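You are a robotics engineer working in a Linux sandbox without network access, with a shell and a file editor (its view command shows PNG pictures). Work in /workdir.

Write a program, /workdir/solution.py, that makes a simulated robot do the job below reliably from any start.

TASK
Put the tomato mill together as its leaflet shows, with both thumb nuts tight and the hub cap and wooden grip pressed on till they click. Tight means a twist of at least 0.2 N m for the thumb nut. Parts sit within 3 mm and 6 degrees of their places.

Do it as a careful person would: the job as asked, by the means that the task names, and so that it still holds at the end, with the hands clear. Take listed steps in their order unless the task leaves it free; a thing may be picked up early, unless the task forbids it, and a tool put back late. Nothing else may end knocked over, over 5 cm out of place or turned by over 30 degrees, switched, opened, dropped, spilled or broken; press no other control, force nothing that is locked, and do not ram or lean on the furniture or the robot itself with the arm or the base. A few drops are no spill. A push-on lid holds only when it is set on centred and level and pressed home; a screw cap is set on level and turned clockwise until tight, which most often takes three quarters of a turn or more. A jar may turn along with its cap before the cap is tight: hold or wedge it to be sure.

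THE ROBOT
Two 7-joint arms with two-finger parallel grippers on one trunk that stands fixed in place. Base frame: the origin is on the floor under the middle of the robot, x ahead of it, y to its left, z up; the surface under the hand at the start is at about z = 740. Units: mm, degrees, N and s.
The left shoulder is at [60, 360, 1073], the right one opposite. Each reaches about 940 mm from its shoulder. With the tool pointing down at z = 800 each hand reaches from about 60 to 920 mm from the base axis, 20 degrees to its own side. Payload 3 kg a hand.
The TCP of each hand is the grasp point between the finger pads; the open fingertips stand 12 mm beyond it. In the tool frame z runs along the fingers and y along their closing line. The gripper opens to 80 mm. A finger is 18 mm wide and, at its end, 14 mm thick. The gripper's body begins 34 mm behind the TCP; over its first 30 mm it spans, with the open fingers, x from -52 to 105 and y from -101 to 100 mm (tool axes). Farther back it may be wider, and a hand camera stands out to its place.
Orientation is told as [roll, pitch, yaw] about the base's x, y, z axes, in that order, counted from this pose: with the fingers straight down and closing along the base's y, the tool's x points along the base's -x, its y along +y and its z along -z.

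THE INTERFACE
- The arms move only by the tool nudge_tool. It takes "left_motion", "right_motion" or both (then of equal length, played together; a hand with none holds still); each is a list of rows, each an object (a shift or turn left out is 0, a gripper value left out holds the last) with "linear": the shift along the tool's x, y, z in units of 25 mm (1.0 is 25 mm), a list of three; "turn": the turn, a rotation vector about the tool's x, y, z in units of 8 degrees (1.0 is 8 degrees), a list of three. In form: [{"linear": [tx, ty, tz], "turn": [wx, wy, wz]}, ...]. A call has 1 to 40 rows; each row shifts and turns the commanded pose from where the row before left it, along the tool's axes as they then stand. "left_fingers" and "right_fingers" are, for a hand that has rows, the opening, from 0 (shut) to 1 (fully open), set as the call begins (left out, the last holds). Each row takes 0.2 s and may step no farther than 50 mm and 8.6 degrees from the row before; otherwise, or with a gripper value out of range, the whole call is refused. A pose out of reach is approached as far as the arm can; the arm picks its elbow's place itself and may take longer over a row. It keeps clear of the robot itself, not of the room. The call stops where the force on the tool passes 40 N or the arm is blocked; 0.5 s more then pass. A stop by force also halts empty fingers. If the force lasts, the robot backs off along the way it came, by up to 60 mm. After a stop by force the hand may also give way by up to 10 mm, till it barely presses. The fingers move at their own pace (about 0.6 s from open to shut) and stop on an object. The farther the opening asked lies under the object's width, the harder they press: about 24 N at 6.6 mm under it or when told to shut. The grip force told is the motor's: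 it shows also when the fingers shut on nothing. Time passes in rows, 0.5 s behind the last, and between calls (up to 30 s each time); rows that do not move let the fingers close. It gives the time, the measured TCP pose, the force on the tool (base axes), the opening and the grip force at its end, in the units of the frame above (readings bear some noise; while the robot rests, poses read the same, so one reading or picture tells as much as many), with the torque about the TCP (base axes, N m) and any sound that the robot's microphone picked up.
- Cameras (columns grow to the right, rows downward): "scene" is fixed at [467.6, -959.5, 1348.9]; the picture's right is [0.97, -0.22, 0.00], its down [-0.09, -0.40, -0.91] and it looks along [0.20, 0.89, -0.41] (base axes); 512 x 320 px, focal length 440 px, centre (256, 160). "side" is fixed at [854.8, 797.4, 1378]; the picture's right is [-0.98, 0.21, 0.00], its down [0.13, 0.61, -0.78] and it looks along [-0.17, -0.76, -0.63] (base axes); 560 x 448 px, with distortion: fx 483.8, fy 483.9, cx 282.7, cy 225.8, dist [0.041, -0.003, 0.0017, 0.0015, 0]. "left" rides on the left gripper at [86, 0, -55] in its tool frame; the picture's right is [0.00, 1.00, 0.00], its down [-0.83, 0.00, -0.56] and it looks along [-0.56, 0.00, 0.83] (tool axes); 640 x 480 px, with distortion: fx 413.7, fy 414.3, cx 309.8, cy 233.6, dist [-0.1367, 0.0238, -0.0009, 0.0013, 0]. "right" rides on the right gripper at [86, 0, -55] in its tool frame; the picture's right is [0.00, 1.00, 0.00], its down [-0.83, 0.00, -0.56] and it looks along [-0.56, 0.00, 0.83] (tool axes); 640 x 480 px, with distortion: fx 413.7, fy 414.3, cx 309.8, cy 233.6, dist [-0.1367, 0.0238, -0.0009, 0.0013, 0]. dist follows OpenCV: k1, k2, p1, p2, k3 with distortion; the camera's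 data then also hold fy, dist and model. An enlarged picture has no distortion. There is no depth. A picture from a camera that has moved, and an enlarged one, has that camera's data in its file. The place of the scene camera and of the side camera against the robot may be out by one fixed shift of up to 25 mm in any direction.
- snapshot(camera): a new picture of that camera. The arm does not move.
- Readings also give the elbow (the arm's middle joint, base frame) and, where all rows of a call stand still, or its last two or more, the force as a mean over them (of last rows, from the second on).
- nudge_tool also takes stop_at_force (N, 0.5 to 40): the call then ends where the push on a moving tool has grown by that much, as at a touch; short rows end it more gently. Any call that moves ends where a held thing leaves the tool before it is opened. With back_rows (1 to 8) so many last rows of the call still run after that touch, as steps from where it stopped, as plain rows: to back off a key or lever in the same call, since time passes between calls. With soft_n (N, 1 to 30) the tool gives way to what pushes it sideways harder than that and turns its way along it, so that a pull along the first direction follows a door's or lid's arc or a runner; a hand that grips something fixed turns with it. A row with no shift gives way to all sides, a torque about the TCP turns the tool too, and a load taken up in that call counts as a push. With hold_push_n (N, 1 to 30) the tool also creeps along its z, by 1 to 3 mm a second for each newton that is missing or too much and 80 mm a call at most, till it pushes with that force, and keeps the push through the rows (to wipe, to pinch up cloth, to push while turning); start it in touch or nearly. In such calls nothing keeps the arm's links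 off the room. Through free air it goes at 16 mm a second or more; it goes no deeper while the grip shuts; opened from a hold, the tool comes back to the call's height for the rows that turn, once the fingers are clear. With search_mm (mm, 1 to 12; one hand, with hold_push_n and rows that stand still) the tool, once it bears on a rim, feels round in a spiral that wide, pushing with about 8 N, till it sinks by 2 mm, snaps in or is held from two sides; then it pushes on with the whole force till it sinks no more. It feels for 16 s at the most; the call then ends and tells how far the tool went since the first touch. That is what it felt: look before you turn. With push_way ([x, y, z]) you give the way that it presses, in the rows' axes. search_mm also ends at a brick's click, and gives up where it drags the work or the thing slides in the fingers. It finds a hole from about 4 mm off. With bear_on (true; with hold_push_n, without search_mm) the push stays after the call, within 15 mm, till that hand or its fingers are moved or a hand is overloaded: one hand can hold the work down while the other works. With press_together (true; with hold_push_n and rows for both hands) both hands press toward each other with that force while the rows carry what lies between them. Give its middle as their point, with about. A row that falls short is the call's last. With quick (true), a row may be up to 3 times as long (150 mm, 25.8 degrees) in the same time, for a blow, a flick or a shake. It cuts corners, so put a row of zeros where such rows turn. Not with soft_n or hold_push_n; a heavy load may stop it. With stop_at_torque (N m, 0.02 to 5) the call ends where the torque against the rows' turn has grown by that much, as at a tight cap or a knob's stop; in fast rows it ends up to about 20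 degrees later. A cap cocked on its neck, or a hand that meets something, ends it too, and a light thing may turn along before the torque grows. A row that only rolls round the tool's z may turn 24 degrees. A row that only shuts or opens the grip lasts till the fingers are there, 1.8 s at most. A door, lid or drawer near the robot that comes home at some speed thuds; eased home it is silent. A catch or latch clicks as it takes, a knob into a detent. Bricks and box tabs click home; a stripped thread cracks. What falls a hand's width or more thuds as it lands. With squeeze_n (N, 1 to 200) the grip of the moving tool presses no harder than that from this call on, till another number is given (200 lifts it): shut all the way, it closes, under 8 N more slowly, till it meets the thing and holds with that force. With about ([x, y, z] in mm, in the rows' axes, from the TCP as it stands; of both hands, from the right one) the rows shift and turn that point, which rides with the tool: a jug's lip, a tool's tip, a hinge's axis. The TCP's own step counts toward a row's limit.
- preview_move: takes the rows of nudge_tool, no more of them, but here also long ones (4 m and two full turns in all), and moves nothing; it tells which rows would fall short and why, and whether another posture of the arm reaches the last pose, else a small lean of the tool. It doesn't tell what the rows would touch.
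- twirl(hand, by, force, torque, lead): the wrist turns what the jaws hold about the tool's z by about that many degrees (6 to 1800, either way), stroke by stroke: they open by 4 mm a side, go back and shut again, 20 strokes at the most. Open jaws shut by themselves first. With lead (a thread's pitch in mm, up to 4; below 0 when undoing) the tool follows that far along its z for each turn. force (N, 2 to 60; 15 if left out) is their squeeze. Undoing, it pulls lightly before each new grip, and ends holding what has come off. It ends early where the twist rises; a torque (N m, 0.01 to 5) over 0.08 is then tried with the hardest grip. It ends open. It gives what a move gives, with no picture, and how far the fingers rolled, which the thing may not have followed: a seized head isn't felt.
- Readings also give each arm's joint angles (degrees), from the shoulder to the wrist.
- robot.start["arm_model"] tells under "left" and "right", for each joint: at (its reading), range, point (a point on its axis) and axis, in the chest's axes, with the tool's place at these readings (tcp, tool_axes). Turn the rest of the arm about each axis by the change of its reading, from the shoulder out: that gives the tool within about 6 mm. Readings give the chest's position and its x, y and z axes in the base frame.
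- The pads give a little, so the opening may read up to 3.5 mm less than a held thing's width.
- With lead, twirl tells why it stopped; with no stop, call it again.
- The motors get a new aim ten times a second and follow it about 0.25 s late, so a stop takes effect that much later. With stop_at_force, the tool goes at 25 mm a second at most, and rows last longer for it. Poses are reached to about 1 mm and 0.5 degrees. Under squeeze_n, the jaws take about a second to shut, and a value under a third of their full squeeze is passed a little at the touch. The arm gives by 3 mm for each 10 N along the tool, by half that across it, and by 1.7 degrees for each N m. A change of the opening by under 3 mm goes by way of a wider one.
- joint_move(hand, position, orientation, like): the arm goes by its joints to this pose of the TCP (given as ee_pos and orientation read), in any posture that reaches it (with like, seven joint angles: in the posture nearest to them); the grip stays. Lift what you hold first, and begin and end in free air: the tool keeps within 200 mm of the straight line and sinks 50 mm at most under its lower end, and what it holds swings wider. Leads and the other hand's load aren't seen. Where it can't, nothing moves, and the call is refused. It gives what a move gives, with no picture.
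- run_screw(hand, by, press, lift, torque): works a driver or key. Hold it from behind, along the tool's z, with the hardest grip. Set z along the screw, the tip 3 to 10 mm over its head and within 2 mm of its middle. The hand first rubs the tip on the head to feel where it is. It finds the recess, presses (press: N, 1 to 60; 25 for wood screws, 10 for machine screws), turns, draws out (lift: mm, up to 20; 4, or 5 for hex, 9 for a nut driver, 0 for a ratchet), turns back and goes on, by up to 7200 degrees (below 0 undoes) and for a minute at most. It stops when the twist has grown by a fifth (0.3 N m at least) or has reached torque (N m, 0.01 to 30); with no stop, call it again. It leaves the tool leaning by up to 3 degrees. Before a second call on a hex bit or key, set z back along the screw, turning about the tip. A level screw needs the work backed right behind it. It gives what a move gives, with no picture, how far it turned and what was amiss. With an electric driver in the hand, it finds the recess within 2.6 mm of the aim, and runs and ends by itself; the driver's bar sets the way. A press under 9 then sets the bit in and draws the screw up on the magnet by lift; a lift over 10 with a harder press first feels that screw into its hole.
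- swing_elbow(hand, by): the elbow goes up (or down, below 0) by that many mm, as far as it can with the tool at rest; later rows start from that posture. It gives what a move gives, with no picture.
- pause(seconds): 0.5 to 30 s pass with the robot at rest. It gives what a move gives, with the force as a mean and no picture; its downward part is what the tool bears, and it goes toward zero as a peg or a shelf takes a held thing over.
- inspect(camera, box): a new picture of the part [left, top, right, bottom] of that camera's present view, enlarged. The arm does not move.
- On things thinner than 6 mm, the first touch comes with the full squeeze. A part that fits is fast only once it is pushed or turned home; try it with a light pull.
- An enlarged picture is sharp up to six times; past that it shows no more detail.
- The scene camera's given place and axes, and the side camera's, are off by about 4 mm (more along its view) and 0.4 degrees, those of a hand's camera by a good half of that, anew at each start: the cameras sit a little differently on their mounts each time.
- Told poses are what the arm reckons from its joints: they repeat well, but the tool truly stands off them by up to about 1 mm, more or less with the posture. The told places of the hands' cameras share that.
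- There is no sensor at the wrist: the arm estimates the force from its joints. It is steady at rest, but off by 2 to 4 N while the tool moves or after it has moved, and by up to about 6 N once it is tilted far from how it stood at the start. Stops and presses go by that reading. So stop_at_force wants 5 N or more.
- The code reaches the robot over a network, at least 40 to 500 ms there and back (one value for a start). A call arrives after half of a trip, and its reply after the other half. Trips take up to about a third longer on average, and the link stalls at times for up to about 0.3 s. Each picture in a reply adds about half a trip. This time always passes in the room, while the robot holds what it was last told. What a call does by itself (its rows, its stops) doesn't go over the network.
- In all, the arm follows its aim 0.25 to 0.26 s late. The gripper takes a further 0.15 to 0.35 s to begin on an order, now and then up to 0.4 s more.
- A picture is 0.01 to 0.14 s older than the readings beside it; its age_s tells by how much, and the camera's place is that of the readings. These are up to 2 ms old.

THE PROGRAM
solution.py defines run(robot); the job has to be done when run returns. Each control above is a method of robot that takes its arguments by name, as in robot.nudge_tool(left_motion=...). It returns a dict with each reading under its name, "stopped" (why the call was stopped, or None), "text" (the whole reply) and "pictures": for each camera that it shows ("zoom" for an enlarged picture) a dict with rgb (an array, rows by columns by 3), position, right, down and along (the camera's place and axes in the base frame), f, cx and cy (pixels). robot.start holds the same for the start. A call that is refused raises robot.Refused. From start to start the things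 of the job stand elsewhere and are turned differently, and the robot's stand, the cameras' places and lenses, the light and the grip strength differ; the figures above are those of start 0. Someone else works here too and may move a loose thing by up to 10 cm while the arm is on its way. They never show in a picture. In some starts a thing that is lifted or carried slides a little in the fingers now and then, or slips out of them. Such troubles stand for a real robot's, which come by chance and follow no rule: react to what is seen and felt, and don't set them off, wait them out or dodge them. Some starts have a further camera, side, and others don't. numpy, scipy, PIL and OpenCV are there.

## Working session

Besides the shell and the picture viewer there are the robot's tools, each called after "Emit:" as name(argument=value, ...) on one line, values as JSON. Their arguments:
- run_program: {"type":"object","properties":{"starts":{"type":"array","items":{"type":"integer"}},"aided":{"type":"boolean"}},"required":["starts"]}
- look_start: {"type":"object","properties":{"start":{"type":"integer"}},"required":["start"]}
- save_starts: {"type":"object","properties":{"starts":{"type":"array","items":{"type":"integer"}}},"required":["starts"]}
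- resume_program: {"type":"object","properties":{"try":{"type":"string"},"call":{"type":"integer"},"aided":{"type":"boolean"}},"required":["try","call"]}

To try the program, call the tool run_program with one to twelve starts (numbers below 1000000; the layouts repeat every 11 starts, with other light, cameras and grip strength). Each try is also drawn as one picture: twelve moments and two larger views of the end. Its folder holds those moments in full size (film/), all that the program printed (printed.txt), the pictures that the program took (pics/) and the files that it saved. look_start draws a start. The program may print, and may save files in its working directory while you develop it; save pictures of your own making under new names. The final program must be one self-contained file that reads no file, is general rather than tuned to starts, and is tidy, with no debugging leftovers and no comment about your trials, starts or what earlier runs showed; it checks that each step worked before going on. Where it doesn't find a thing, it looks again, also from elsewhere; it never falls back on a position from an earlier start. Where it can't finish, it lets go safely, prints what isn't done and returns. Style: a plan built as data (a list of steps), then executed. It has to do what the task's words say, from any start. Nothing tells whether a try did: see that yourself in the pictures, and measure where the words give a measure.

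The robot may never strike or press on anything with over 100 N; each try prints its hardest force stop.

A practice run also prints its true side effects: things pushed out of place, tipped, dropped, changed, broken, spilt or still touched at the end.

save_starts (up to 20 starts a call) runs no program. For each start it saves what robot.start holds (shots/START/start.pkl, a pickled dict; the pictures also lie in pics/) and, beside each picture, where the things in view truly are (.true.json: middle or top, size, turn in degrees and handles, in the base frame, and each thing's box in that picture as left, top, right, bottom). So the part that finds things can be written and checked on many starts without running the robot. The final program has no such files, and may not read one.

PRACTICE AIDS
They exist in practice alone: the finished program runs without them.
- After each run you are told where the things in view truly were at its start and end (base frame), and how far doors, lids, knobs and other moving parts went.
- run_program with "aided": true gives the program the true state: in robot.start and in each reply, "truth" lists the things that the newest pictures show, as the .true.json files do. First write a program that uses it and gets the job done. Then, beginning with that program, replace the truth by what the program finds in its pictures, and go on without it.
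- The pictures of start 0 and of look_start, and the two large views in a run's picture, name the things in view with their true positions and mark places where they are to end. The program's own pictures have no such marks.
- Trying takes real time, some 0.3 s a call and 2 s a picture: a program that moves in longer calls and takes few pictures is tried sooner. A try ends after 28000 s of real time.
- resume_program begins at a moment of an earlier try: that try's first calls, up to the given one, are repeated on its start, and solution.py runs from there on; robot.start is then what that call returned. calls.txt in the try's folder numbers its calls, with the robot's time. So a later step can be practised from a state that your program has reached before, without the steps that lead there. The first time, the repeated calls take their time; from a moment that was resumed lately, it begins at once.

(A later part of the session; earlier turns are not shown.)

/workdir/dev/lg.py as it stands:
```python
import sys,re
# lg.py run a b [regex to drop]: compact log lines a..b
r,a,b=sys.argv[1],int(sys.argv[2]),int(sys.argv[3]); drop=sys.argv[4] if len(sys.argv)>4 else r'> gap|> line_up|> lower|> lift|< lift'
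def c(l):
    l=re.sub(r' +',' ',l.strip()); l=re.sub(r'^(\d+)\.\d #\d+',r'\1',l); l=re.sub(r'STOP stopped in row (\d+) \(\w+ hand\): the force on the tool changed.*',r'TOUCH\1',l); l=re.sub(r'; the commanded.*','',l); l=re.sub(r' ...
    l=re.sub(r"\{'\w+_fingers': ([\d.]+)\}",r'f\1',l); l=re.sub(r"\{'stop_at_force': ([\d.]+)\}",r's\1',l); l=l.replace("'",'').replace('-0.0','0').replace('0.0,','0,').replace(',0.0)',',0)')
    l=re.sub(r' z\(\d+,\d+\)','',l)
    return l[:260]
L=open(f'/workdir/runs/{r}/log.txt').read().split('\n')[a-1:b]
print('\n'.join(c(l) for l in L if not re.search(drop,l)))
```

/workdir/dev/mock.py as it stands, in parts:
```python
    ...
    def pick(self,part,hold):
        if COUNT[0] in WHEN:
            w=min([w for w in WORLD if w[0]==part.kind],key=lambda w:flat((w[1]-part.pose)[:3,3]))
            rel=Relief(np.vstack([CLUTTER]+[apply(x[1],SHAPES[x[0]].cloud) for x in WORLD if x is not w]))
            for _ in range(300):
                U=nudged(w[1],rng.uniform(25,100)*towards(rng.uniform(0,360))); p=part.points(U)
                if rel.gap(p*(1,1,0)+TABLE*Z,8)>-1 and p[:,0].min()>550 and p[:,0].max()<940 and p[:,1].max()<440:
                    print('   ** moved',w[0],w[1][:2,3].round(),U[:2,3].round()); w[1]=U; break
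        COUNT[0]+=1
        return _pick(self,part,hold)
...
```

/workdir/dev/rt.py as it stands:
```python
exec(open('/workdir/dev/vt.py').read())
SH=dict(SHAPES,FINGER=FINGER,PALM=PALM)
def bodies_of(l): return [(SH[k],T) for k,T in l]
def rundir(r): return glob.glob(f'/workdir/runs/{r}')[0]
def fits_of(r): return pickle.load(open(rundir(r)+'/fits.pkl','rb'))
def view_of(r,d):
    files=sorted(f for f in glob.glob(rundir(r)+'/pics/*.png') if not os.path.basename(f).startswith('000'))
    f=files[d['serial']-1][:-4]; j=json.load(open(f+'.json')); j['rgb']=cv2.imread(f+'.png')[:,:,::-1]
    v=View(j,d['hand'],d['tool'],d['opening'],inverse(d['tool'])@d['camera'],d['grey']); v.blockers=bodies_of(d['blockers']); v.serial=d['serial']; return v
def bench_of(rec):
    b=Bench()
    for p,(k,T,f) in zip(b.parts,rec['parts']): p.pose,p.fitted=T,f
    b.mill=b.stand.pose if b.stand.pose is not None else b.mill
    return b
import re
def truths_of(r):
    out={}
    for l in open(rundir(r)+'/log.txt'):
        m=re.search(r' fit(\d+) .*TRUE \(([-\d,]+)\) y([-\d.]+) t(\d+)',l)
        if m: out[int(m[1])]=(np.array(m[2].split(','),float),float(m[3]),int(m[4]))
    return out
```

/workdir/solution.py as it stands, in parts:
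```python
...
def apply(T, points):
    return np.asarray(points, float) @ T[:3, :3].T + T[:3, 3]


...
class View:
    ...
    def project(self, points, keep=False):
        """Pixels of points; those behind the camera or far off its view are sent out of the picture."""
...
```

```bash
cd /workdir; grep -n -E "TROUBLE|> (pick|set_down|push|survey)|preview|blocked" runs/021_start2/log.txt | sed -E "s/ +/ /g; s/'//g" | cut -c1-330 | tail -32
```

```text
334: 418.2 #211 preview right right hand would fall short: row 7, 8 (row 7: joint 1, 2 at its end (1 is at the shoulder); short by 17.0 mm and 0.0 degrees; another posture of the arm reaches the last pose)
335: 418.2 #212 preview right right hand would fall short: row 7, 8 (row 7: joint 1, 2 at its end (1 is at the shoulder); short by 31.0 mm and 0.0 degrees; another posture of the arm reaches the last pose)
336: 418.2 #213 preview right right hand would fall short: row 6, 7 (row 6: joint 1, 2 at its end (1 is at the shoulder); short by 36.0 mm and 0.0 degrees; another posture of the arm reaches the last pose)
337: 418.2 #214 preview right right hand would fall short: row 6, 7 (row 6: joint 1, 2 at its end (1 is at the shoulder); short by 50.0 mm and 0.0 degrees; another posture of the arm reaches the last pose)
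338: 418.2 #215 preview right right hand would fall short: row 7, 8 (row 7: joint 1, 2 at its end (1 is at the shoulder); short by 17.0 mm and 0.0 degrees; another posture of the arm reaches the last pose)
339: 418.2 #216 preview right right hand would fall short: row 7, 8 (row 7: joint 1, 2 at its end (1 is at the shoulder); short by 31.0 mm and 0.0 degrees; another posture of the arm reaches the last pose)
340: 418.2 #217 preview right right hand would fall short: row 6, 7 (row 6: joint 1, 2 at its end (1 is at the shoulder); short by 36.0 mm and 0.0 degrees; another posture of the arm reaches the last pose)
341: 418.2 #218 preview right right hand would fall short: row 6, 7 (row 6: joint 1, 2 at its end (1 is at the shoulder); short by 50.0 mm and 0.0 degrees; another posture of the arm reaches the last pose)
342: 418.2 #218 > push sieve right
350: 438.2 #226 TROUBLE the right hand didnt get where it was sent (out of reach)
353: 444.8 #228 > survey sieve
365: 459.8 #238 preview right right hand would fall short: row 7, 8 (row 7: joint 1, 2 at its end (1 is at the shoulder); short by 17.0 mm and 0.0 degrees; another posture of the arm reaches the last pose)
366: 459.8 #239 preview right right hand would fall short: row 7, 8 (row 7: joint 1, 2 at its end (1 is at the shoulder); short by 31.0 mm and 0.0 degrees; another posture of the arm reaches the last pose)
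367: 459.8 #240 preview right right hand would fall short: row 7, 8 (row 7: joint 1, 2 at its end (1 is at the shoulder); short by 36.0 mm and 0.0 degrees; another posture of the arm reaches the last pose)
368: 459.8 #241 preview right right hand would fall short: row 7, 8 (row 7: joint 1, 2 at its end (1 is at the shoulder); short by 49.0 mm and 0.0 degrees; another posture of the arm reaches the last pose)
369: 459.8 #242 preview right right hand would fall short: row 7, 8 (row 7: joint 1, 2 at its end (1 is at the shoulder); short by 17.0 mm and 0.0 degrees; another posture of the arm reaches the last pose)
370: 459.8 #243 preview right right hand would fall short: row 7, 8 (row 7: joint 1, 2 at its end (1 is at the shoulder); short by 31.0 mm and 0.0 degrees; another posture of the arm reaches the last pose)
371: 459.8 #244 preview right right hand would fall short: row 7, 8 (row 7: joint 1, 2 at its end (1 is at the shoulder); short by 36.0 mm and 0.0 degrees; another posture of the arm reaches the last pose)
372: 459.8 #245 preview right right hand would fall short: row 7, 8 (row 7: joint 1, 2 at its end (1 is at the shoulder); short by 49.0 mm and 0.0 degrees; another posture of the arm reaches the last pose)
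373: 459.8 #245 > push sieve right
380: 479.3 #252 TROUBLE the right hand didnt get where it was sent (out of reach)
383: 485.9 #254 > survey sieve
394: 500.8 #264 preview right right hand would fall short: row 7, 8 (row 7: joint 1, 2 at its end (1 is at the shoulder); short by 13.0 mm and 0.0 degrees; another posture of the arm reaches the last pose)
395: 500.8 #265 preview right right hand would fall short: row 7, 8 (row 7: joint 1, 2 at its end (1 is at the shoulder); short by 30.0 mm and 0.0 degrees; another posture of the arm reaches the last pose)
396: 500.8 #266 preview right right hand would fall short: row 7, 8 (row 7: joint 1, 2 at its end (1 is at the shoulder); short by 36.0 mm and 0.0 degrees; another posture of the arm reaches the last pose)
397: 500.8 #267 preview right right hand would fall short: row 7, 8 (row 7: joint 1, 2 at its end (1 is at the shoulder); short by 49.0 mm and 0.0 degrees; another posture of the arm reaches the last pose)
398: 500.8 #268 preview right right hand would fall short: row 7, 8 (row 7: joint 1, 2 at its end (1 is at the shoulder); short by 13.0 mm and 0.0 degrees; another posture of the arm reaches the last pose)
399: 500.8 #269 preview right right hand would fall short: row 7, 8 (row 7: joint 1, 2 at its end (1 is at the shoulder); short by 30.0 mm and 0.0 degrees; another posture of the arm reaches the last pose)
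400: 500.8 #270 preview right right hand would fall short: row 7, 8 (row 7: joint 1, 2 at its end (1 is at the shoulder); short by 36.0 mm and 0.0 degrees; another posture of the arm reaches the last pose)
401: 500.8 #271 preview right right hand would fall short: row 7, 8 (row 7: joint 1, 2 at its end (1 is at the shoulder); short by 49.0 mm and 0.0 degrees; another posture of the arm reaches the last pose)
402: 500.8 #271 > push sieve right
410: 521.0 #278 TROUBLE the right hand didnt get where it was sent (out of reach)
```

```bash
cd /workdir; for i in $(seq 100 139); do [ -f mk/m$i.txt ] && echo "$i: $(grep -v '^ *[0-9]' mk/m$i.txt | grep -v "can't be seen where" | uniq | cut -c1-90 | sed 's/  */ /g' | head -9 | tr '\n' ';') pushes $(grep -c ' push ' mk/m$i.txt)"; done | sed 's/The mill is put together.;//; s/calls.*fitted/fitted/; s/\*\* moved//g' | cut -c1-420
```

```text
100:   sleeve [666. 122.] [708. 75.];  sleeve [631. 11.] [568. 85.];  spring [ 795. -175.] [ 756. -144.];START 1 time 985 fitted 13; pushes 0
101:   grip [ 872. -173.] [ 775. -156.];  spring [652. 1.] [738. -6.];  bridge [ 621. -127.] [ 633. -160.];START 2 time 999 fitted 13; pushes 0
102:   bowl [885. 350.] [825. 343.];  spindle [766. -92.] [709. -69.];  sleeve [662. 179.] [583. 123.];START 3 time 1039 fitted 13; pushes 0
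103:   cup [671. 270.] [715. 299.];  sieve [867. -64.] [837. -81.];  spindle [765. -89.] [736. -99.];START 4 time 966 fitted 13; pushes 0
104:   sieve [893. -89.] [ 862. -102.];  spindle [621. 131.] [584. 149.];  sleeve [686. 207.] [680. 152.];sleeve: neither hand can get at the sleeve;Not done: sleeve, spring, bridge, nut, nut, spindle, crank, grip, crank, cap;START 5 time 581 fitted 5; pushes 0
105:   sieve [872. -63.] [879. 27.];sieve: neither hand can get at the sieve;Not done: sieve, spindle, sleeve, sleeve, spring, bridge, nut, nut, spindle, crank, grip, ;START 6 time 289 fitted 2; pushes 0
106:   sleeve [617. 140.] [650. 158.];  nut [616. 7.] [641. 18.];START 7 time 959 fitted 13; pushes 0
107:   cup [710. 285.] [705. 365.];  sleeve [621. 212.] [652. 296.];  bridge [681. -99.] [ 685. -178.];START 8 time 1057 fitted 13; pushes 0
108:   bridge [696. 86.] [678. 64.];  bridge [596. -84.] [ 638. -174.];  nut [583. 64.] [603. -4.];START 9 time 1035 fitted 13; pushes 0
109:   sieve [704. -37.] [658. 14.];  spindle [774. -85.] [ 726. -146.];  spindle [ 726. -146.] [ 767. -111.];START 10 time 1016 fitted 13; pushes 0
110:   spindle [641. 171.] [644. 138.];  sleeve [580. 129.] [623. 158.];  spring [ 789. -148.] [ 781. -101.];START 0 time 1057 fitted 13; pushes 0
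111:   cup [683. 332.] [607. 351.];  sieve [891. -71.] [868. -44.];  sleeve [631. 11.] [593. -4.];START 1 time 990 fitted 13; pushes 0
112:   cup [707. 293.] [671. 350.];  cup [671. 350.] [623. 346.];  spring [ 813. -141.] [ 759. -156.];START 2 time 948 fitted 13; pushes 0
113:   cup [660. 292.] [622. 237.];  sieve [876. -67.] [898. -41.];Not done: sieve, spindle, sleeve, sleeve, spring, bridge, nut, nut, spindle, crank, grip, ;START 3 time 531 fitted 2; pushes 7
114:   bowl [871. 346.] [863. 320.];  spring [ 811. -169.] [ 851. -132.];  nut [632. -13.] [580. -54.];START 4 time 968 fitted 13; pushes 0
115:   spindle [779. -70.] [732. -67.];  sleeve [625. 214.] [618. 242.];  sleeve [686. 207.] [740. 236.];START 5 time 993 fitted 13; pushes 0
116:   bowl [843. 345.] [813. 328.];  bowl [813. 328.] [783. 329.];  spindle [731. -39.] [730. -75.]; !! strain left [730. -75. 955.] 21 0;START 6 time 1003 fitted 13; pushes 0
117:   cup [662. 305.] [723. 351.];  spindle [766. -86.] [ 706. -104.];  bridge [ 601. -139.] [574. -58.];START 7 time 964 fitted 13; pushes 0
118:   sieve [653. 32.] [657. 107.];  sleeve [621. 212.] [587. 126.];  spring [ 690. -152.] [ 716. -138.];START 8 time 1045 fitted 13; pushes 0
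119:   spindle [758. -65.] [ 790. -120.];  sleeve [603. 178.] [642. 185.];  nut [583. 64.] [630. 137.];START 9 time 996 fitted 13; pushes 0
120:   bowl [854. 343.] [817. 337.];  bowl [817. 337.] [867. 328.];  sleeve [654. 11.] [709. -15.];START 10 time 1056 fitted 13; pushes 0
121:   spindle [771. -80.] [783. -48.];  nut [628. 68.] [614. -9.];  spindle [ 662. -279.] [ 591. -310.];START 0 time 1060 fitted 13; pushes 0
122:   cup [683. 332.] [659. 386.];  spring [ 641. -149.] [ 670. -156.];  spring [ 641. -149.] [ 709. -121.];START 1 time 1040 fitted 13; pushes 0
123:   bridge [684. 114.] [701. 149.];  sleeve [582. 158.] [625. 211.];  sleeve [625. 211.] [611. 287.];START 2 time 950 fitted 13; pushes 0
124:   spring [744. -20.] [704. -81.];  spring [704. -81.] [723. -31.];  spring [723. -31.] [751. -5.];START 3 time 1095 fitted 13; pushes 0
125:   cup [671. 270.] [718. 351.];  spindle [765. -89.] [ 725. -107.];  spring [721. -49.] [756. -33.];START 4 time 992 fitted 13; pushes 0
126:   bridge [698. 87.] [711. 57.];  bridge [718. -63.] [714. 7.];  cup [693. 340.] [716. 319.];START 5 time 1029 fitted 13; pushes 1
127:   bridge [701. 97.] [726. 83.];  spindle [731. -39.] [758. -30.]; !! strain left [758. -30. 955.] -54 0;  sleeve [619. 172.] [662. 156.]; !! strain left [ 592. -134. 799.] -88 0; !! strain left [ 592. -134. 790.] -88 0; !! strain left [ 592. -134. 780.] -88 0; !! strain left [ 592. -134. 776.] -88 0; !! strain left [ 592. -134. 772.] -88 0; pushes 0
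128:   spring [ 783. -172.] [ 724. -115.];  spring [ 671. -129.] [629. -46.];  nut [616. 7.] [643. -24.];START 7 time 960 fitted 13; pushes 0
129:   bowl [847. 330.] [803. 324.];  sieve [886. -63.] [825. -36.];  sieve [652. 32.] [660. 102.];START 8 time 1052 fitted 13; pushes 0
130:   spindle [758. -65.] [822. -35.];  spindle [822. -35.] [881. -15.];spindle: neither hand can get at the spindle;Not done: spindle, sleeve, sleeve, spring, bridge, nut, nut, spindle, crank, grip, crank, ;START 9 time 377 fitted 3; pushes 0
131:   sieve [875. -70.] [844. -39.];  grip [ 821. -158.] [ 728. -123.];  spindle [661. 11.] [717. -40.];START 10 time 1022 fitted 13; pushes 0
132:   bowl [860. 332.] [829. 348.];  sleeve [604. 188.] [611. 161.];  bridge [ 611. -139.] [597. -53.];START 0 time 1067 fitted 13; pushes 0
133:   bridge [709. 152.] [728. 114.];  nut [637. 75.] [655. 96.];  spring [ 795. -175.] [ 794. -141.];START 1 time 1117 fitted 13; pushes 1
134:   sieve [623. 236.] [687. 284.];  sleeve [638. 131.] [603. 152.];  bridge [ 621. -127.] [ 591. -165.];START 2 time 978 fitted 13; pushes 0
135:   spindle [711. -69.] [ 719. -104.];  spindle [711. -69.] [790. -19.];  sleeve [761. 298.] [746. 260.];START 3 time 1155 fitted 13; pushes 0
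136:   cup [671. 270.] [712. 327.];  sleeve [571. 131.] [585. 173.];  bridge [ 590. -131.] [587. -89.];START 4 time 967 fitted 13; pushes 0
137:   spindle [779. -70.] [756. -45.];  sieve [635. 144.] [601. 131.];  spring [ 689. -164.] [ 676. -200.];START 5 time 1003 fitted 13; pushes 0
138:   sleeve [631. 227.] [707. 278.];  sleeve [707. 278.] [654. 302.];  spring [ 801. -148.] [ 702. -139.];START 6 time 992 fitted 13; pushes 0
139:   nut [616. 7.] [587. 77.];  nut [622. 63.] [616. 20.];START 7 time 932 fitted 13; pushes 0
```

```bash
cd /workdir; grep -n -E "TROUBLE|> (pick|set_down|push|survey)|preview|blocked" runs/021_start2/log.txt | sed -E "s/ +/ /g; s/'//g" | cut -c1-200 | head -28; n=$(grep -n TROUBLE runs/021_start2/log.txt | head -1 | cut -d: -f1); python3 dev/lg.py 021_start2 $((n-12)) $((n+1)); tail -3 runs/021_start2/calls.txt | cut -c1-300; grep -h '"joint\|joint' runs/021_start2/pics/*.json | head -2 | cut -c1-200
```

```text
3: 1.8 #1 > survey stand
10: 14.4 #11 > pick bridge left
24: 52.7 #22 > set_down left 
58: 95.6 #43 > pick cup left
108: 131.2 #63 > pick bowl left
193: 185.3 #103 > pick spindle right
211: 232.8 #115 > set_down right 
219: 246.2 #121 > pick grip right
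232: 274.2 #132 > set_down right 
240: 286.1 #138 > pick nut left
256: 314.3 #150 > set_down left 
264: 327.8 #157 > pick sieve right
270: 343.7 #162 TROUBLE the right hand didnt get where it was sent (out of reach)
273: 352.3 #164 > survey sieve
288: 366.6 #174 preview right right hand would fall short: row 7, 8 (row 7: joint 1, 2 at its end (1 is at the shoulder); short by 62.0 mm and 0.0 degrees; another posture of the arm reaches the last 
289: 366.6 #175 preview right right hand would fall short: row 7, 8 (row 7: joint 1, 2 at its end (1 is at the shoulder); short by 47.0 mm and 0.0 degrees; another posture of the arm reaches the last 
290: 366.6 #176 preview right right hand would fall short: row 7, 8 (row 7: joint 1, 2 at its end (1 is at the shoulder); short by 62.0 mm and 0.0 degrees; another posture of the arm reaches the last 
291: 366.6 #177 preview right right hand would fall short: row 7, 8 (row 7: joint 1, 2 at its end (1 is at the shoulder); short by 47.0 mm and 0.0 degrees; another posture of the arm reaches the last 
292: 366.6 #178 preview right right hand would fall short: row 7, 8 (row 7: joint 1, 2 at its end (1 is at the shoulder); short by 23.0 mm and 0.0 degrees; another posture of the arm reaches the last 
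293: 366.6 #179 preview right right hand would fall short: row 7, 8 (row 7: joint 1, 2 at its end (1 is at the shoulder); short by 37.0 mm and 0.0 degrees; another posture of the arm reaches the last 
294: 366.6 #179 TROUBLE neither hand can get at the sieve
296: 372.7 #180 > survey sieve
308: 386.3 #190 preview right right hand would fall short: row 7, 8 (row 7: joint 1, 2 at its end (1 is at the shoulder); short by 49.0 mm and 0.0 degrees; another posture of the arm reaches the last 
309: 386.3 #191 preview right right hand would fall short: row 7, 8 (row 7: joint 1, 2 at its end (1 is at the shoulder); short by 49.0 mm and 0.0 degrees; another posture of the arm reaches the last 
310: 386.3 #192 preview right right hand would fall short: row 7, 8 (row 7: joint 1, 2 at its end (1 is at the shoulder); short by 13.0 mm and 0.0 degrees; another posture of the arm reaches the last 
311: 386.3 #193 preview right right hand would fall short: row 7, 8 (row 7: joint 1, 2 at its end (1 is at the shoulder); short by 29.0 mm and 0.0 degrees; another posture of the arm reaches the last 
312: 386.3 #194 preview right right hand would fall short: row 7, 8 (row 7: joint 1, 2 at its end (1 is at the shoulder); short by 36.0 mm and 0.0 degrees; another posture of the arm reaches the last 
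313: 386.3 #194 > pick spring right
320 . l 3 (630.7,302.1,766.7) (0,-0.2,-0.3) F (0.9,1.0,-0.7) w 26.1
323 . l 9 s6 (630.8,300.6,754.8) (0,-0.2,-0.2) F (0.9,0.7,-0.7) w 26.1 TOUCH9
324 . l 1 s20 (630.5,300.7,755.6) (0,-0.2,-0.2) F (0.9,0.7,-0.9) w 26.1
324 > let_go left
326 . l 2 f0.51 (630.5,300.7,755.8) (0,-0.2,0.3) F (1.1,0.5,-0.5) w 40.9
327 . l 5 (630.8,300.3,799.8) (0,-0.2,0.3) F (1.2,0.7,-1.0) w 40.9
327 > pick sieve right
331 . l 4 (630.7,301.1,954.4) (-0.1,0.2,0.2) F (1.1,0.3,-1.7) w 40.9
333 . l 8 f1.0 (460.8,340,1102.8) (-0.2,0.1,0.2) F (1.1,-0.9,-0.5) w 79.9
341 . r 32 f0.31 (880.5,-67.4,954.4) (0.3,38.0,-149.9) F (1.1,-1.3,-0.6) w 24.8
341 fit137 refit recheck spring [r37] e0.55 c0.81 s0.88 d (-3.4,-1.7,0) (0,0,0) mid (811.5,-142.1,760.3) y0 t0.0 TRUE (813,-141,760) y-94.0 t0
343 . r 4 (879.4,-68.6,837.6) (0.3,38.1,-150.1) F (0.7,-1.3,-0.9) w 24.8
343 TROUBLE the right hand didnt get where it was sent (out of reach)
345 . r 3 (879.2,-69.0,955.9) (0.3,38.1,-150.1) F (-0.3,0.1,-0.5) w 24.8
278 521.0 s nudge_tool
279 522.8 s nudge_tool
280 527.6 s nudge_tool
```

```bash
cd /workdir; grep -n -E "TROUBLE|> (pick|set_down|push|survey)|preview|blocked|sightings" runs/021_start11/log.txt | sed -E "s/ +/ /g; s/'//g" | cut -c1-220 | tail -22; n=$(grep -n "TROUBLE the sieve slipped" runs/021_start11/log.txt | head -1 | cut -d: -f1); python3 dev/lg.py 021_start11 $((n-10)) $((n+1)); echo; grep -n -E "TROUBLE|sightings|grip" runs/021_start14/log.txt | sed -E "s/ +/ /g; s/'//g" | cut -c1-220 | tail -14
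```

```text
24: 47.7 #21 > set_down left 
53: 82.5 #42 > pick cup left
102: 111.7 #62 > pick bowl left
184: 152.0 #97 > pick spindle right
190: 186.9 #103 TROUBLE the spindle cant be seen where last found
193: 193.0 #105 > survey sieve
200: 204.2 #114 sightings124 spindle (729,-53,791) t0 m0.88 sc0.88 q0.58 | (885,194,791) t0 m0.42 sc0.38 q0.31 | (871,193,791) t0 m0.41 sc0.39 q0.29 TRUE (729,-44,791) y-86.0 t0 z(740,842)
210: 211.8 #122 > pick grip right
226: 246.2 #133 > set_down right 
234: 257.5 #142 > pick sieve right
247: 277.7 #153 > set_down right 
249: 281.9 #154 TROUBLE the sieve slipped out of the fingers
252: 290.4 #156 > survey sieve
258: 301.5 #165 sightings151 sieve (755,4,750) t0 m0.59 sc0.66 q0.32 | (774,-10,750) t0 m0.56 sc0.67 q0.26 | (586,418,750) t0 m0.55 sc0.66 q0.26 TRUE (752,2,751) y34.0 t153 z(717,785)
300: 358.9 #196 sightings176 sieve (680,-31,750) t0 m0.49 sc0.60 q0.22 | (657,-112,750) t0 m0.49 sc0.63 q0.19 | (921,85,750) t0 m0.48 sc0.60 q0.20 TRUE (752,2,751) y34.0 t153 z(717,785)
339: 392.6 #217 TROUBLE neither hand can get at the sieve
340: 392.6 #217 > survey sieve
347: 406.1 #226 sightings202 sieve (682,65,750) t0 m0.51 sc0.66 q0.20 | (918,89,750) t0 m0.50 sc0.63 q0.20 | (724,-109,750) t0 m0.48 sc0.63 q0.18 TRUE (752,2,751) y34.0 t153 z(717,785)
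377: 424.1 #240 TROUBLE neither hand can get at the sieve
378: 424.1 #240 > survey sieve
385: 436.9 #249 sightings227 sieve (922,87,750) t0 m0.51 sc0.64 q0.22 | (774,-10,750) t0 m0.24 sc0.66 q0.24 | (764,1,750) t0 m0.23 sc0.66 q0.23 TRUE (752,2,751) y34.0 t153 z(717,785)
409: 448.5 #258 TROUBLE neither hand can get at the sieve
272 . r 3 (863.9,-45.4,785.9) (0.1,38.1,-150.2) F (1.1,0.4,1.5) w 25.3
273 . r 2 s9 (864.3,-45.6,777.6) (0.1,38.1,-149.7) F (-0.1,-0.2,1.7) w 25.3
274 . r 4 s9 (873.1,-40,764.2) (0.1,38.1,-149.7) F (0.8,0.1,2.3) w 25.3
276 . r 3 f0.0 (873.1,-40.1,764.1) (0,38.1,-149.8) F (0.3,0.1,1.6) w 10.4
277 . r 4 s14 (874.0,-40.2,777.5) (0.1,38.0,-149.7) F (0.8,-0.7,0.7) w 10.4
277 fit137 see_held sieve [r40] e0.93 c0.90 s0.69 d (0.4,0.1,0.2) (0,-0.1,0) mid (878.6,-37.6,764.9) y0.2 t0.2 TRUE (879,-37,764) y-85.0 t0
277 > set_down right
281 . r 23 (682.0,10.2,871.7) (-0.1,37.2,-137.2) F (0.9,0.7,1.3) w 0.0 STOP r17 the held thing left the tool
281 TROUBLE the sieve slipped out of the fingers
283 . r 2 (683.1,8.7,957.4) (0.1,37.3,-137.2) F (1.0,-0.3,1.8) w 0.0

604: 588.8 #316 > seek_on_table grip 
609: 596.4 #320 fit316 refit turned_best grip [r81] e0.88 c0.56 s0.88 d (-0.3,3.3,-0.3) (-0.0,-0.0,-0.0) mid (892.3,-178.5,757.5) y-0.0 t0.0 TRUE (894,-177,758) y-66.0 t0 z(740,776)
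618: 610.9 #324 fit319 refit recheck grip [l82] e0.28 c0.00 s0.87 d (2.3,-1.1,0.1) (0.0,0.0,-0.0) mid (894.5,-179.6,757.9) y-0.0 t0.0 TRUE (894,-177,758) y-66.0 t0 z(740,776)
619: 610.9 #324 TROUBLE the grip cant be seen where last found
629: 626.0 #333 sightings332 grip (892,-179,758) t0 m0.64 sc0.53 q0.53 | (891,-179,758) t179 m0.52 sc0.43 q0.44 | (896,-181,753) t89 m0.49 sc0.39 q0.43 TRUE (894,-177,758) y-66.0 t0 z(740,776)
630: 626.0 #333 > seek_on_table grip 
635: 633.5 #337 fit333 refit turned_best grip [r87] e0.91 c0.57 s0.88 d (0.9,-0.1,-0.2) (0.0,-0.0,-0.0) mid (892.9,-178.8,757.6) y-0.0 t0.0 TRUE (894,-177,758) y-66.0 t0 z(740,776)
644: 649.5 #341 fit336 refit recheck grip [l88] e0.25 c0.01 s0.88 d (-0.4,0.1,0.0) (0.0,0.0,0.0) mid (892.5,-178.7,757.8) y-0.0 t0.0 TRUE (894,-177,758) y-66.0 t0 z(740,776)
645: 649.5 #341 TROUBLE the grip cant be seen where last found
656: 664.6 #350 sightings349 grip (892,-179,758) t0 m0.60 sc0.52 q0.47 | (891,-179,758) t179 m0.50 sc0.43 q0.41 | (882,-265,752) t90 m0.48 sc0.39 q0.41 TRUE (894,-177,758) y-66.0 t0 z(740,776)
657: 664.6 #350 > seek_on_table grip 
662: 672.5 #354 fit350 refit turned_best grip [r93] e0.90 c0.55 s0.88 d (0.2,0.6,-0.3) (0.0,-0.0,-0.0) mid (892.5,-178.2,757.5) y-0.0 t0.0 TRUE (894,-177,758) y-66.0 t0 z(740,776)
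670: 687.7 #358 fit353 refit recheck grip [l94] e0.43 c0.00 s0.87 d (5.8,0.5,0.0) (-0.0,0.0,-0.0) mid (898.2,-177.7,757.8) y-0.0 t0.0 TRUE (894,-177,758) y-66.0 t0 z(740,776)
671: 687.7 #358 TROUBLE the grip cant be seen where last found
```

```bash
cd /workdir; export OMP_NUM_THREADS=1 OPENBLAS_NUM_THREADS=1; cat > /tmp/t.py <<'EOF'
exec(open('/workdir/dev/rt.py').read())
r='021_start14'; f=fits_of(r)[319]; v=view_of(r,f['views'][0])
im=(255*(v.image/255)**.8).astype(np.uint8)[:,:,::-1].copy()
p=v.project(apply(f['bodies'][0][1],SH['grip'].cloud))
for q in p[::3]: cv2.circle(im,(int(q[0]),int(q[1])),1,(0,255,0),-1)
r='021_start11'; F=fits_of(r); f=next(f for f in F[152:] if f['who']=='refit' and f['bodies'][0][0]=='sieve' and f['views'][0]['zoom']); v=view_of(r,f['views'][0])
im2=cv2.resize((255*(v.image/255)**.8).astype(np.uint8)[:,:,::-1].copy(),(640,480))
cv2.imwrite('v/a.png',np.hstack([im,im2]))
EOF
python3 /tmp/t.py
cat > /tmp/diag.py <<'EOF'

def run(robot):
    import pickle
    readings=dict(robot.start)
    print(readings['right_joint angles'],readings['right_elbow'],readings['left_joint angles'])
    def show(t,r): print(t,r['time_s'],r['right_ee_pos'],r['right_orientation'],r['right_joint angles'],r['right_elbow'],r['stopped'],r['right_width'])
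    like=[13.7,-1.3,5.9,125.8,0.2,55.5,19.5]
    r=robot.joint_move(hand='right',position=[460,-340,1103],orientation=[0,0,0],like=like); show('jm',r); print(r['text'][:200])
    r=robot.joint_move(hand='right',position=[520,-340,1103],orientation=[0,0,0],like=like); show('jm',r)
    r=robot.joint_move(hand='right',position=[880.5,-67.4,954.4],orientation=[0,38,-150],like=like); show('jm',r)
    r=robot.joint_move(hand='right',position=[520,-340,1103],orientation=[0,0,0],like=like); show('jm',r)
EOF
cp /tmp/diag.py solution.py
```

```text
(no output)
```

View /workdir/v/a.png

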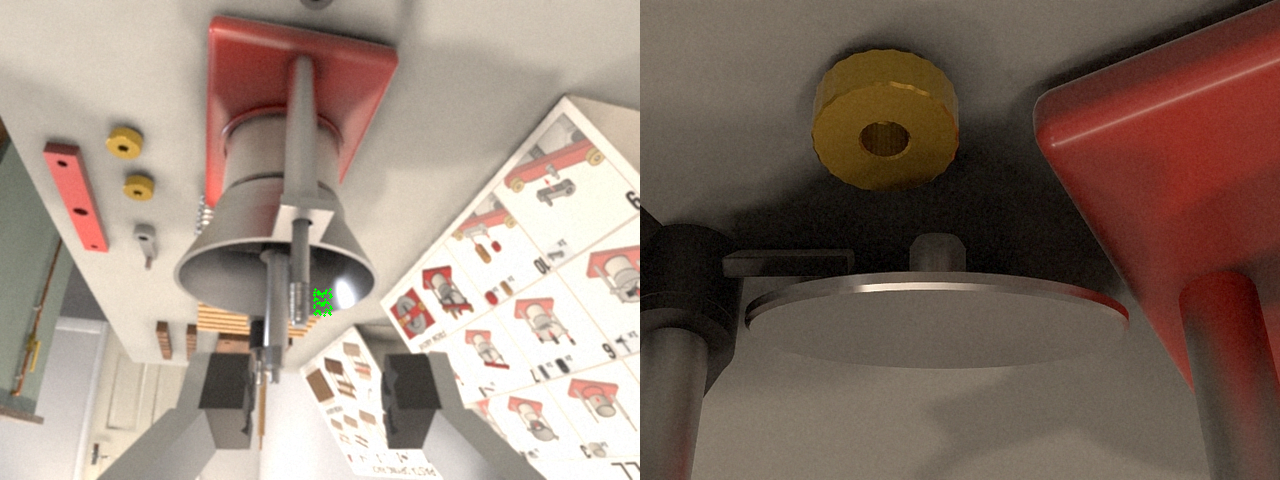

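Emit:
resume_program(try="021_start2", call=160, aided=true)

```text
start 2: the program ran to its end; ended at 359 s after 4 calls; force stops 0; side effects: none; picture: runs/022_start2/film.png
truly, at the start (base frame, mm): mill stand middle [812.0, 108.0, 828.0], turned -92.0 degrees; catch cup middle [707.0, 293.0, 766.0], turned -86.0 degrees; mill bowl middle [848.0, 329.0, 765.0], turned -82.0 degrees; sieve disc middle [890.0, -61.0, 750.0], turned -65.0 degrees; paddle spindle middle [778.0, -58.0, 791.0], turned -77.0 degrees; steel spring middle [813.0, -141.0, 760.0], turned -94.0 degrees; bridge bar middle [684.0, 114.0, 746.0], turned -90.0 degrees; spacer sleeve middle [582.0, 158.0, 751.0], turned -112.0 degrees; spacer sleeve middle [638.0, 131.0, 751.0], turned -107.0 degrees; crank arm middle [695.0, -45.0, 754.0], turned -109.0 degrees; thumb nut middle [627.0, 81.0, 747.0], turned -5.0 degrees; thumb nut middle [599.0, 16.0, 747.0], turned -23.0 degrees; hub cap middle [686.0, -118.0, 747.0], turned -97.0 degrees; wooden grip middle [872.0, -173.0, 758.0], turned -89.0 degrees; drying rod middle [810.0, -249.0, 758.0], turned -90.0 degrees; drying rod middle [810.0, -222.0, 758.0], turned -90.0 degrees
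truly, at the end (base frame, mm): mill stand middle [769.0, 114.0, 828.0], turned -90.0 degrees; catch cup middle [769.0, 113.0, 784.0], turned -86.0 degrees; mill bowl middle [768.0, 113.0, 843.0], turned -90.0 degrees; sieve disc middle [890.0, -61.0, 750.0], turned -65.0 degrees; paddle spindle middle [644.0, 170.0, 791.0], turned 164.0 degrees; steel spring middle [813.0, -141.0, 760.0], turned -94.0 degrees; bridge bar middle [621.0, -125.0, 746.0], turned -90.0 degrees; spacer sleeve middle [582.0, 158.0, 751.0], turned -112.0 degrees; spacer sleeve middle [638.0, 131.0, 751.0], turned -107.0 degrees; crank arm middle [695.0, -45.0, 754.0], turned -109.0 degrees; thumb nut middle [627.0, 81.0, 747.0], turned -5.0 degrees; thumb nut middle [631.0, 301.0, 747.0], turned -21.0 degrees; hub cap middle [686.0, -118.0, 747.0], turned -97.0 degrees; wooden grip middle [661.0, -140.0, 758.0], turned -89.0 degrees; notched rail middle [650.0, -530.0, 751.0], turned -90.0 degrees; notched rail middle [705.0, -530.0, 751.0], turned -90.0 degrees
[163.7, -77.0, -111.5, 61.6, -78.1, 41.0, -164.0] [384.1, -375.2, 1115.0] [7.9, -27.1, -4.6, 141.1, -2.1, 66.2, 4.9]
jm 347.4 [460.0, -340.5, 1103.3] [0.2, -0.1, 0.2] [1.6, -27.4, 1.0, 141.5, 0.8, 65.8, 2.0] [-11.8, -361.0, 1392.0] None 24.8
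time_s: 347.4
left_ee_pos: [461.0, 340.1, 1103.7]
left_orientation: [-0.1, 0.2, 0.2]
left_force: [0.9, 0.7, 0.1]
left_torque: [0.04, 0.21, 0.18]
left_width: 79.9
left_gripper_force: 0.0
left_joint ang
jm 348.8 [519.8, -339.8, 1103.2] [0.2, 0.0, 0.3] [14.0, -16.7, -10.7, 131.7, -3.1, 64.8, 4.8] [51.0, -378.2, 1398.8] None 24.8
jm 353.8 [880.6, -66.9, 954.3] [-0.1, 38.1, -150.0] [-14.0, 72.2, 59.9, 62.0, -67.9, 36.4, -166.0] [381.0, -366.1, 1129.9] None 24.8
jm 358.8 [520.1, -340.1, 1103.1] [0.0, 0.1, -0.1] [11.8, -16.5, -8.6, 131.6, -2.7, 64.9, 4.8] [51.2, -373.9, 1398.8] None 24.8
```

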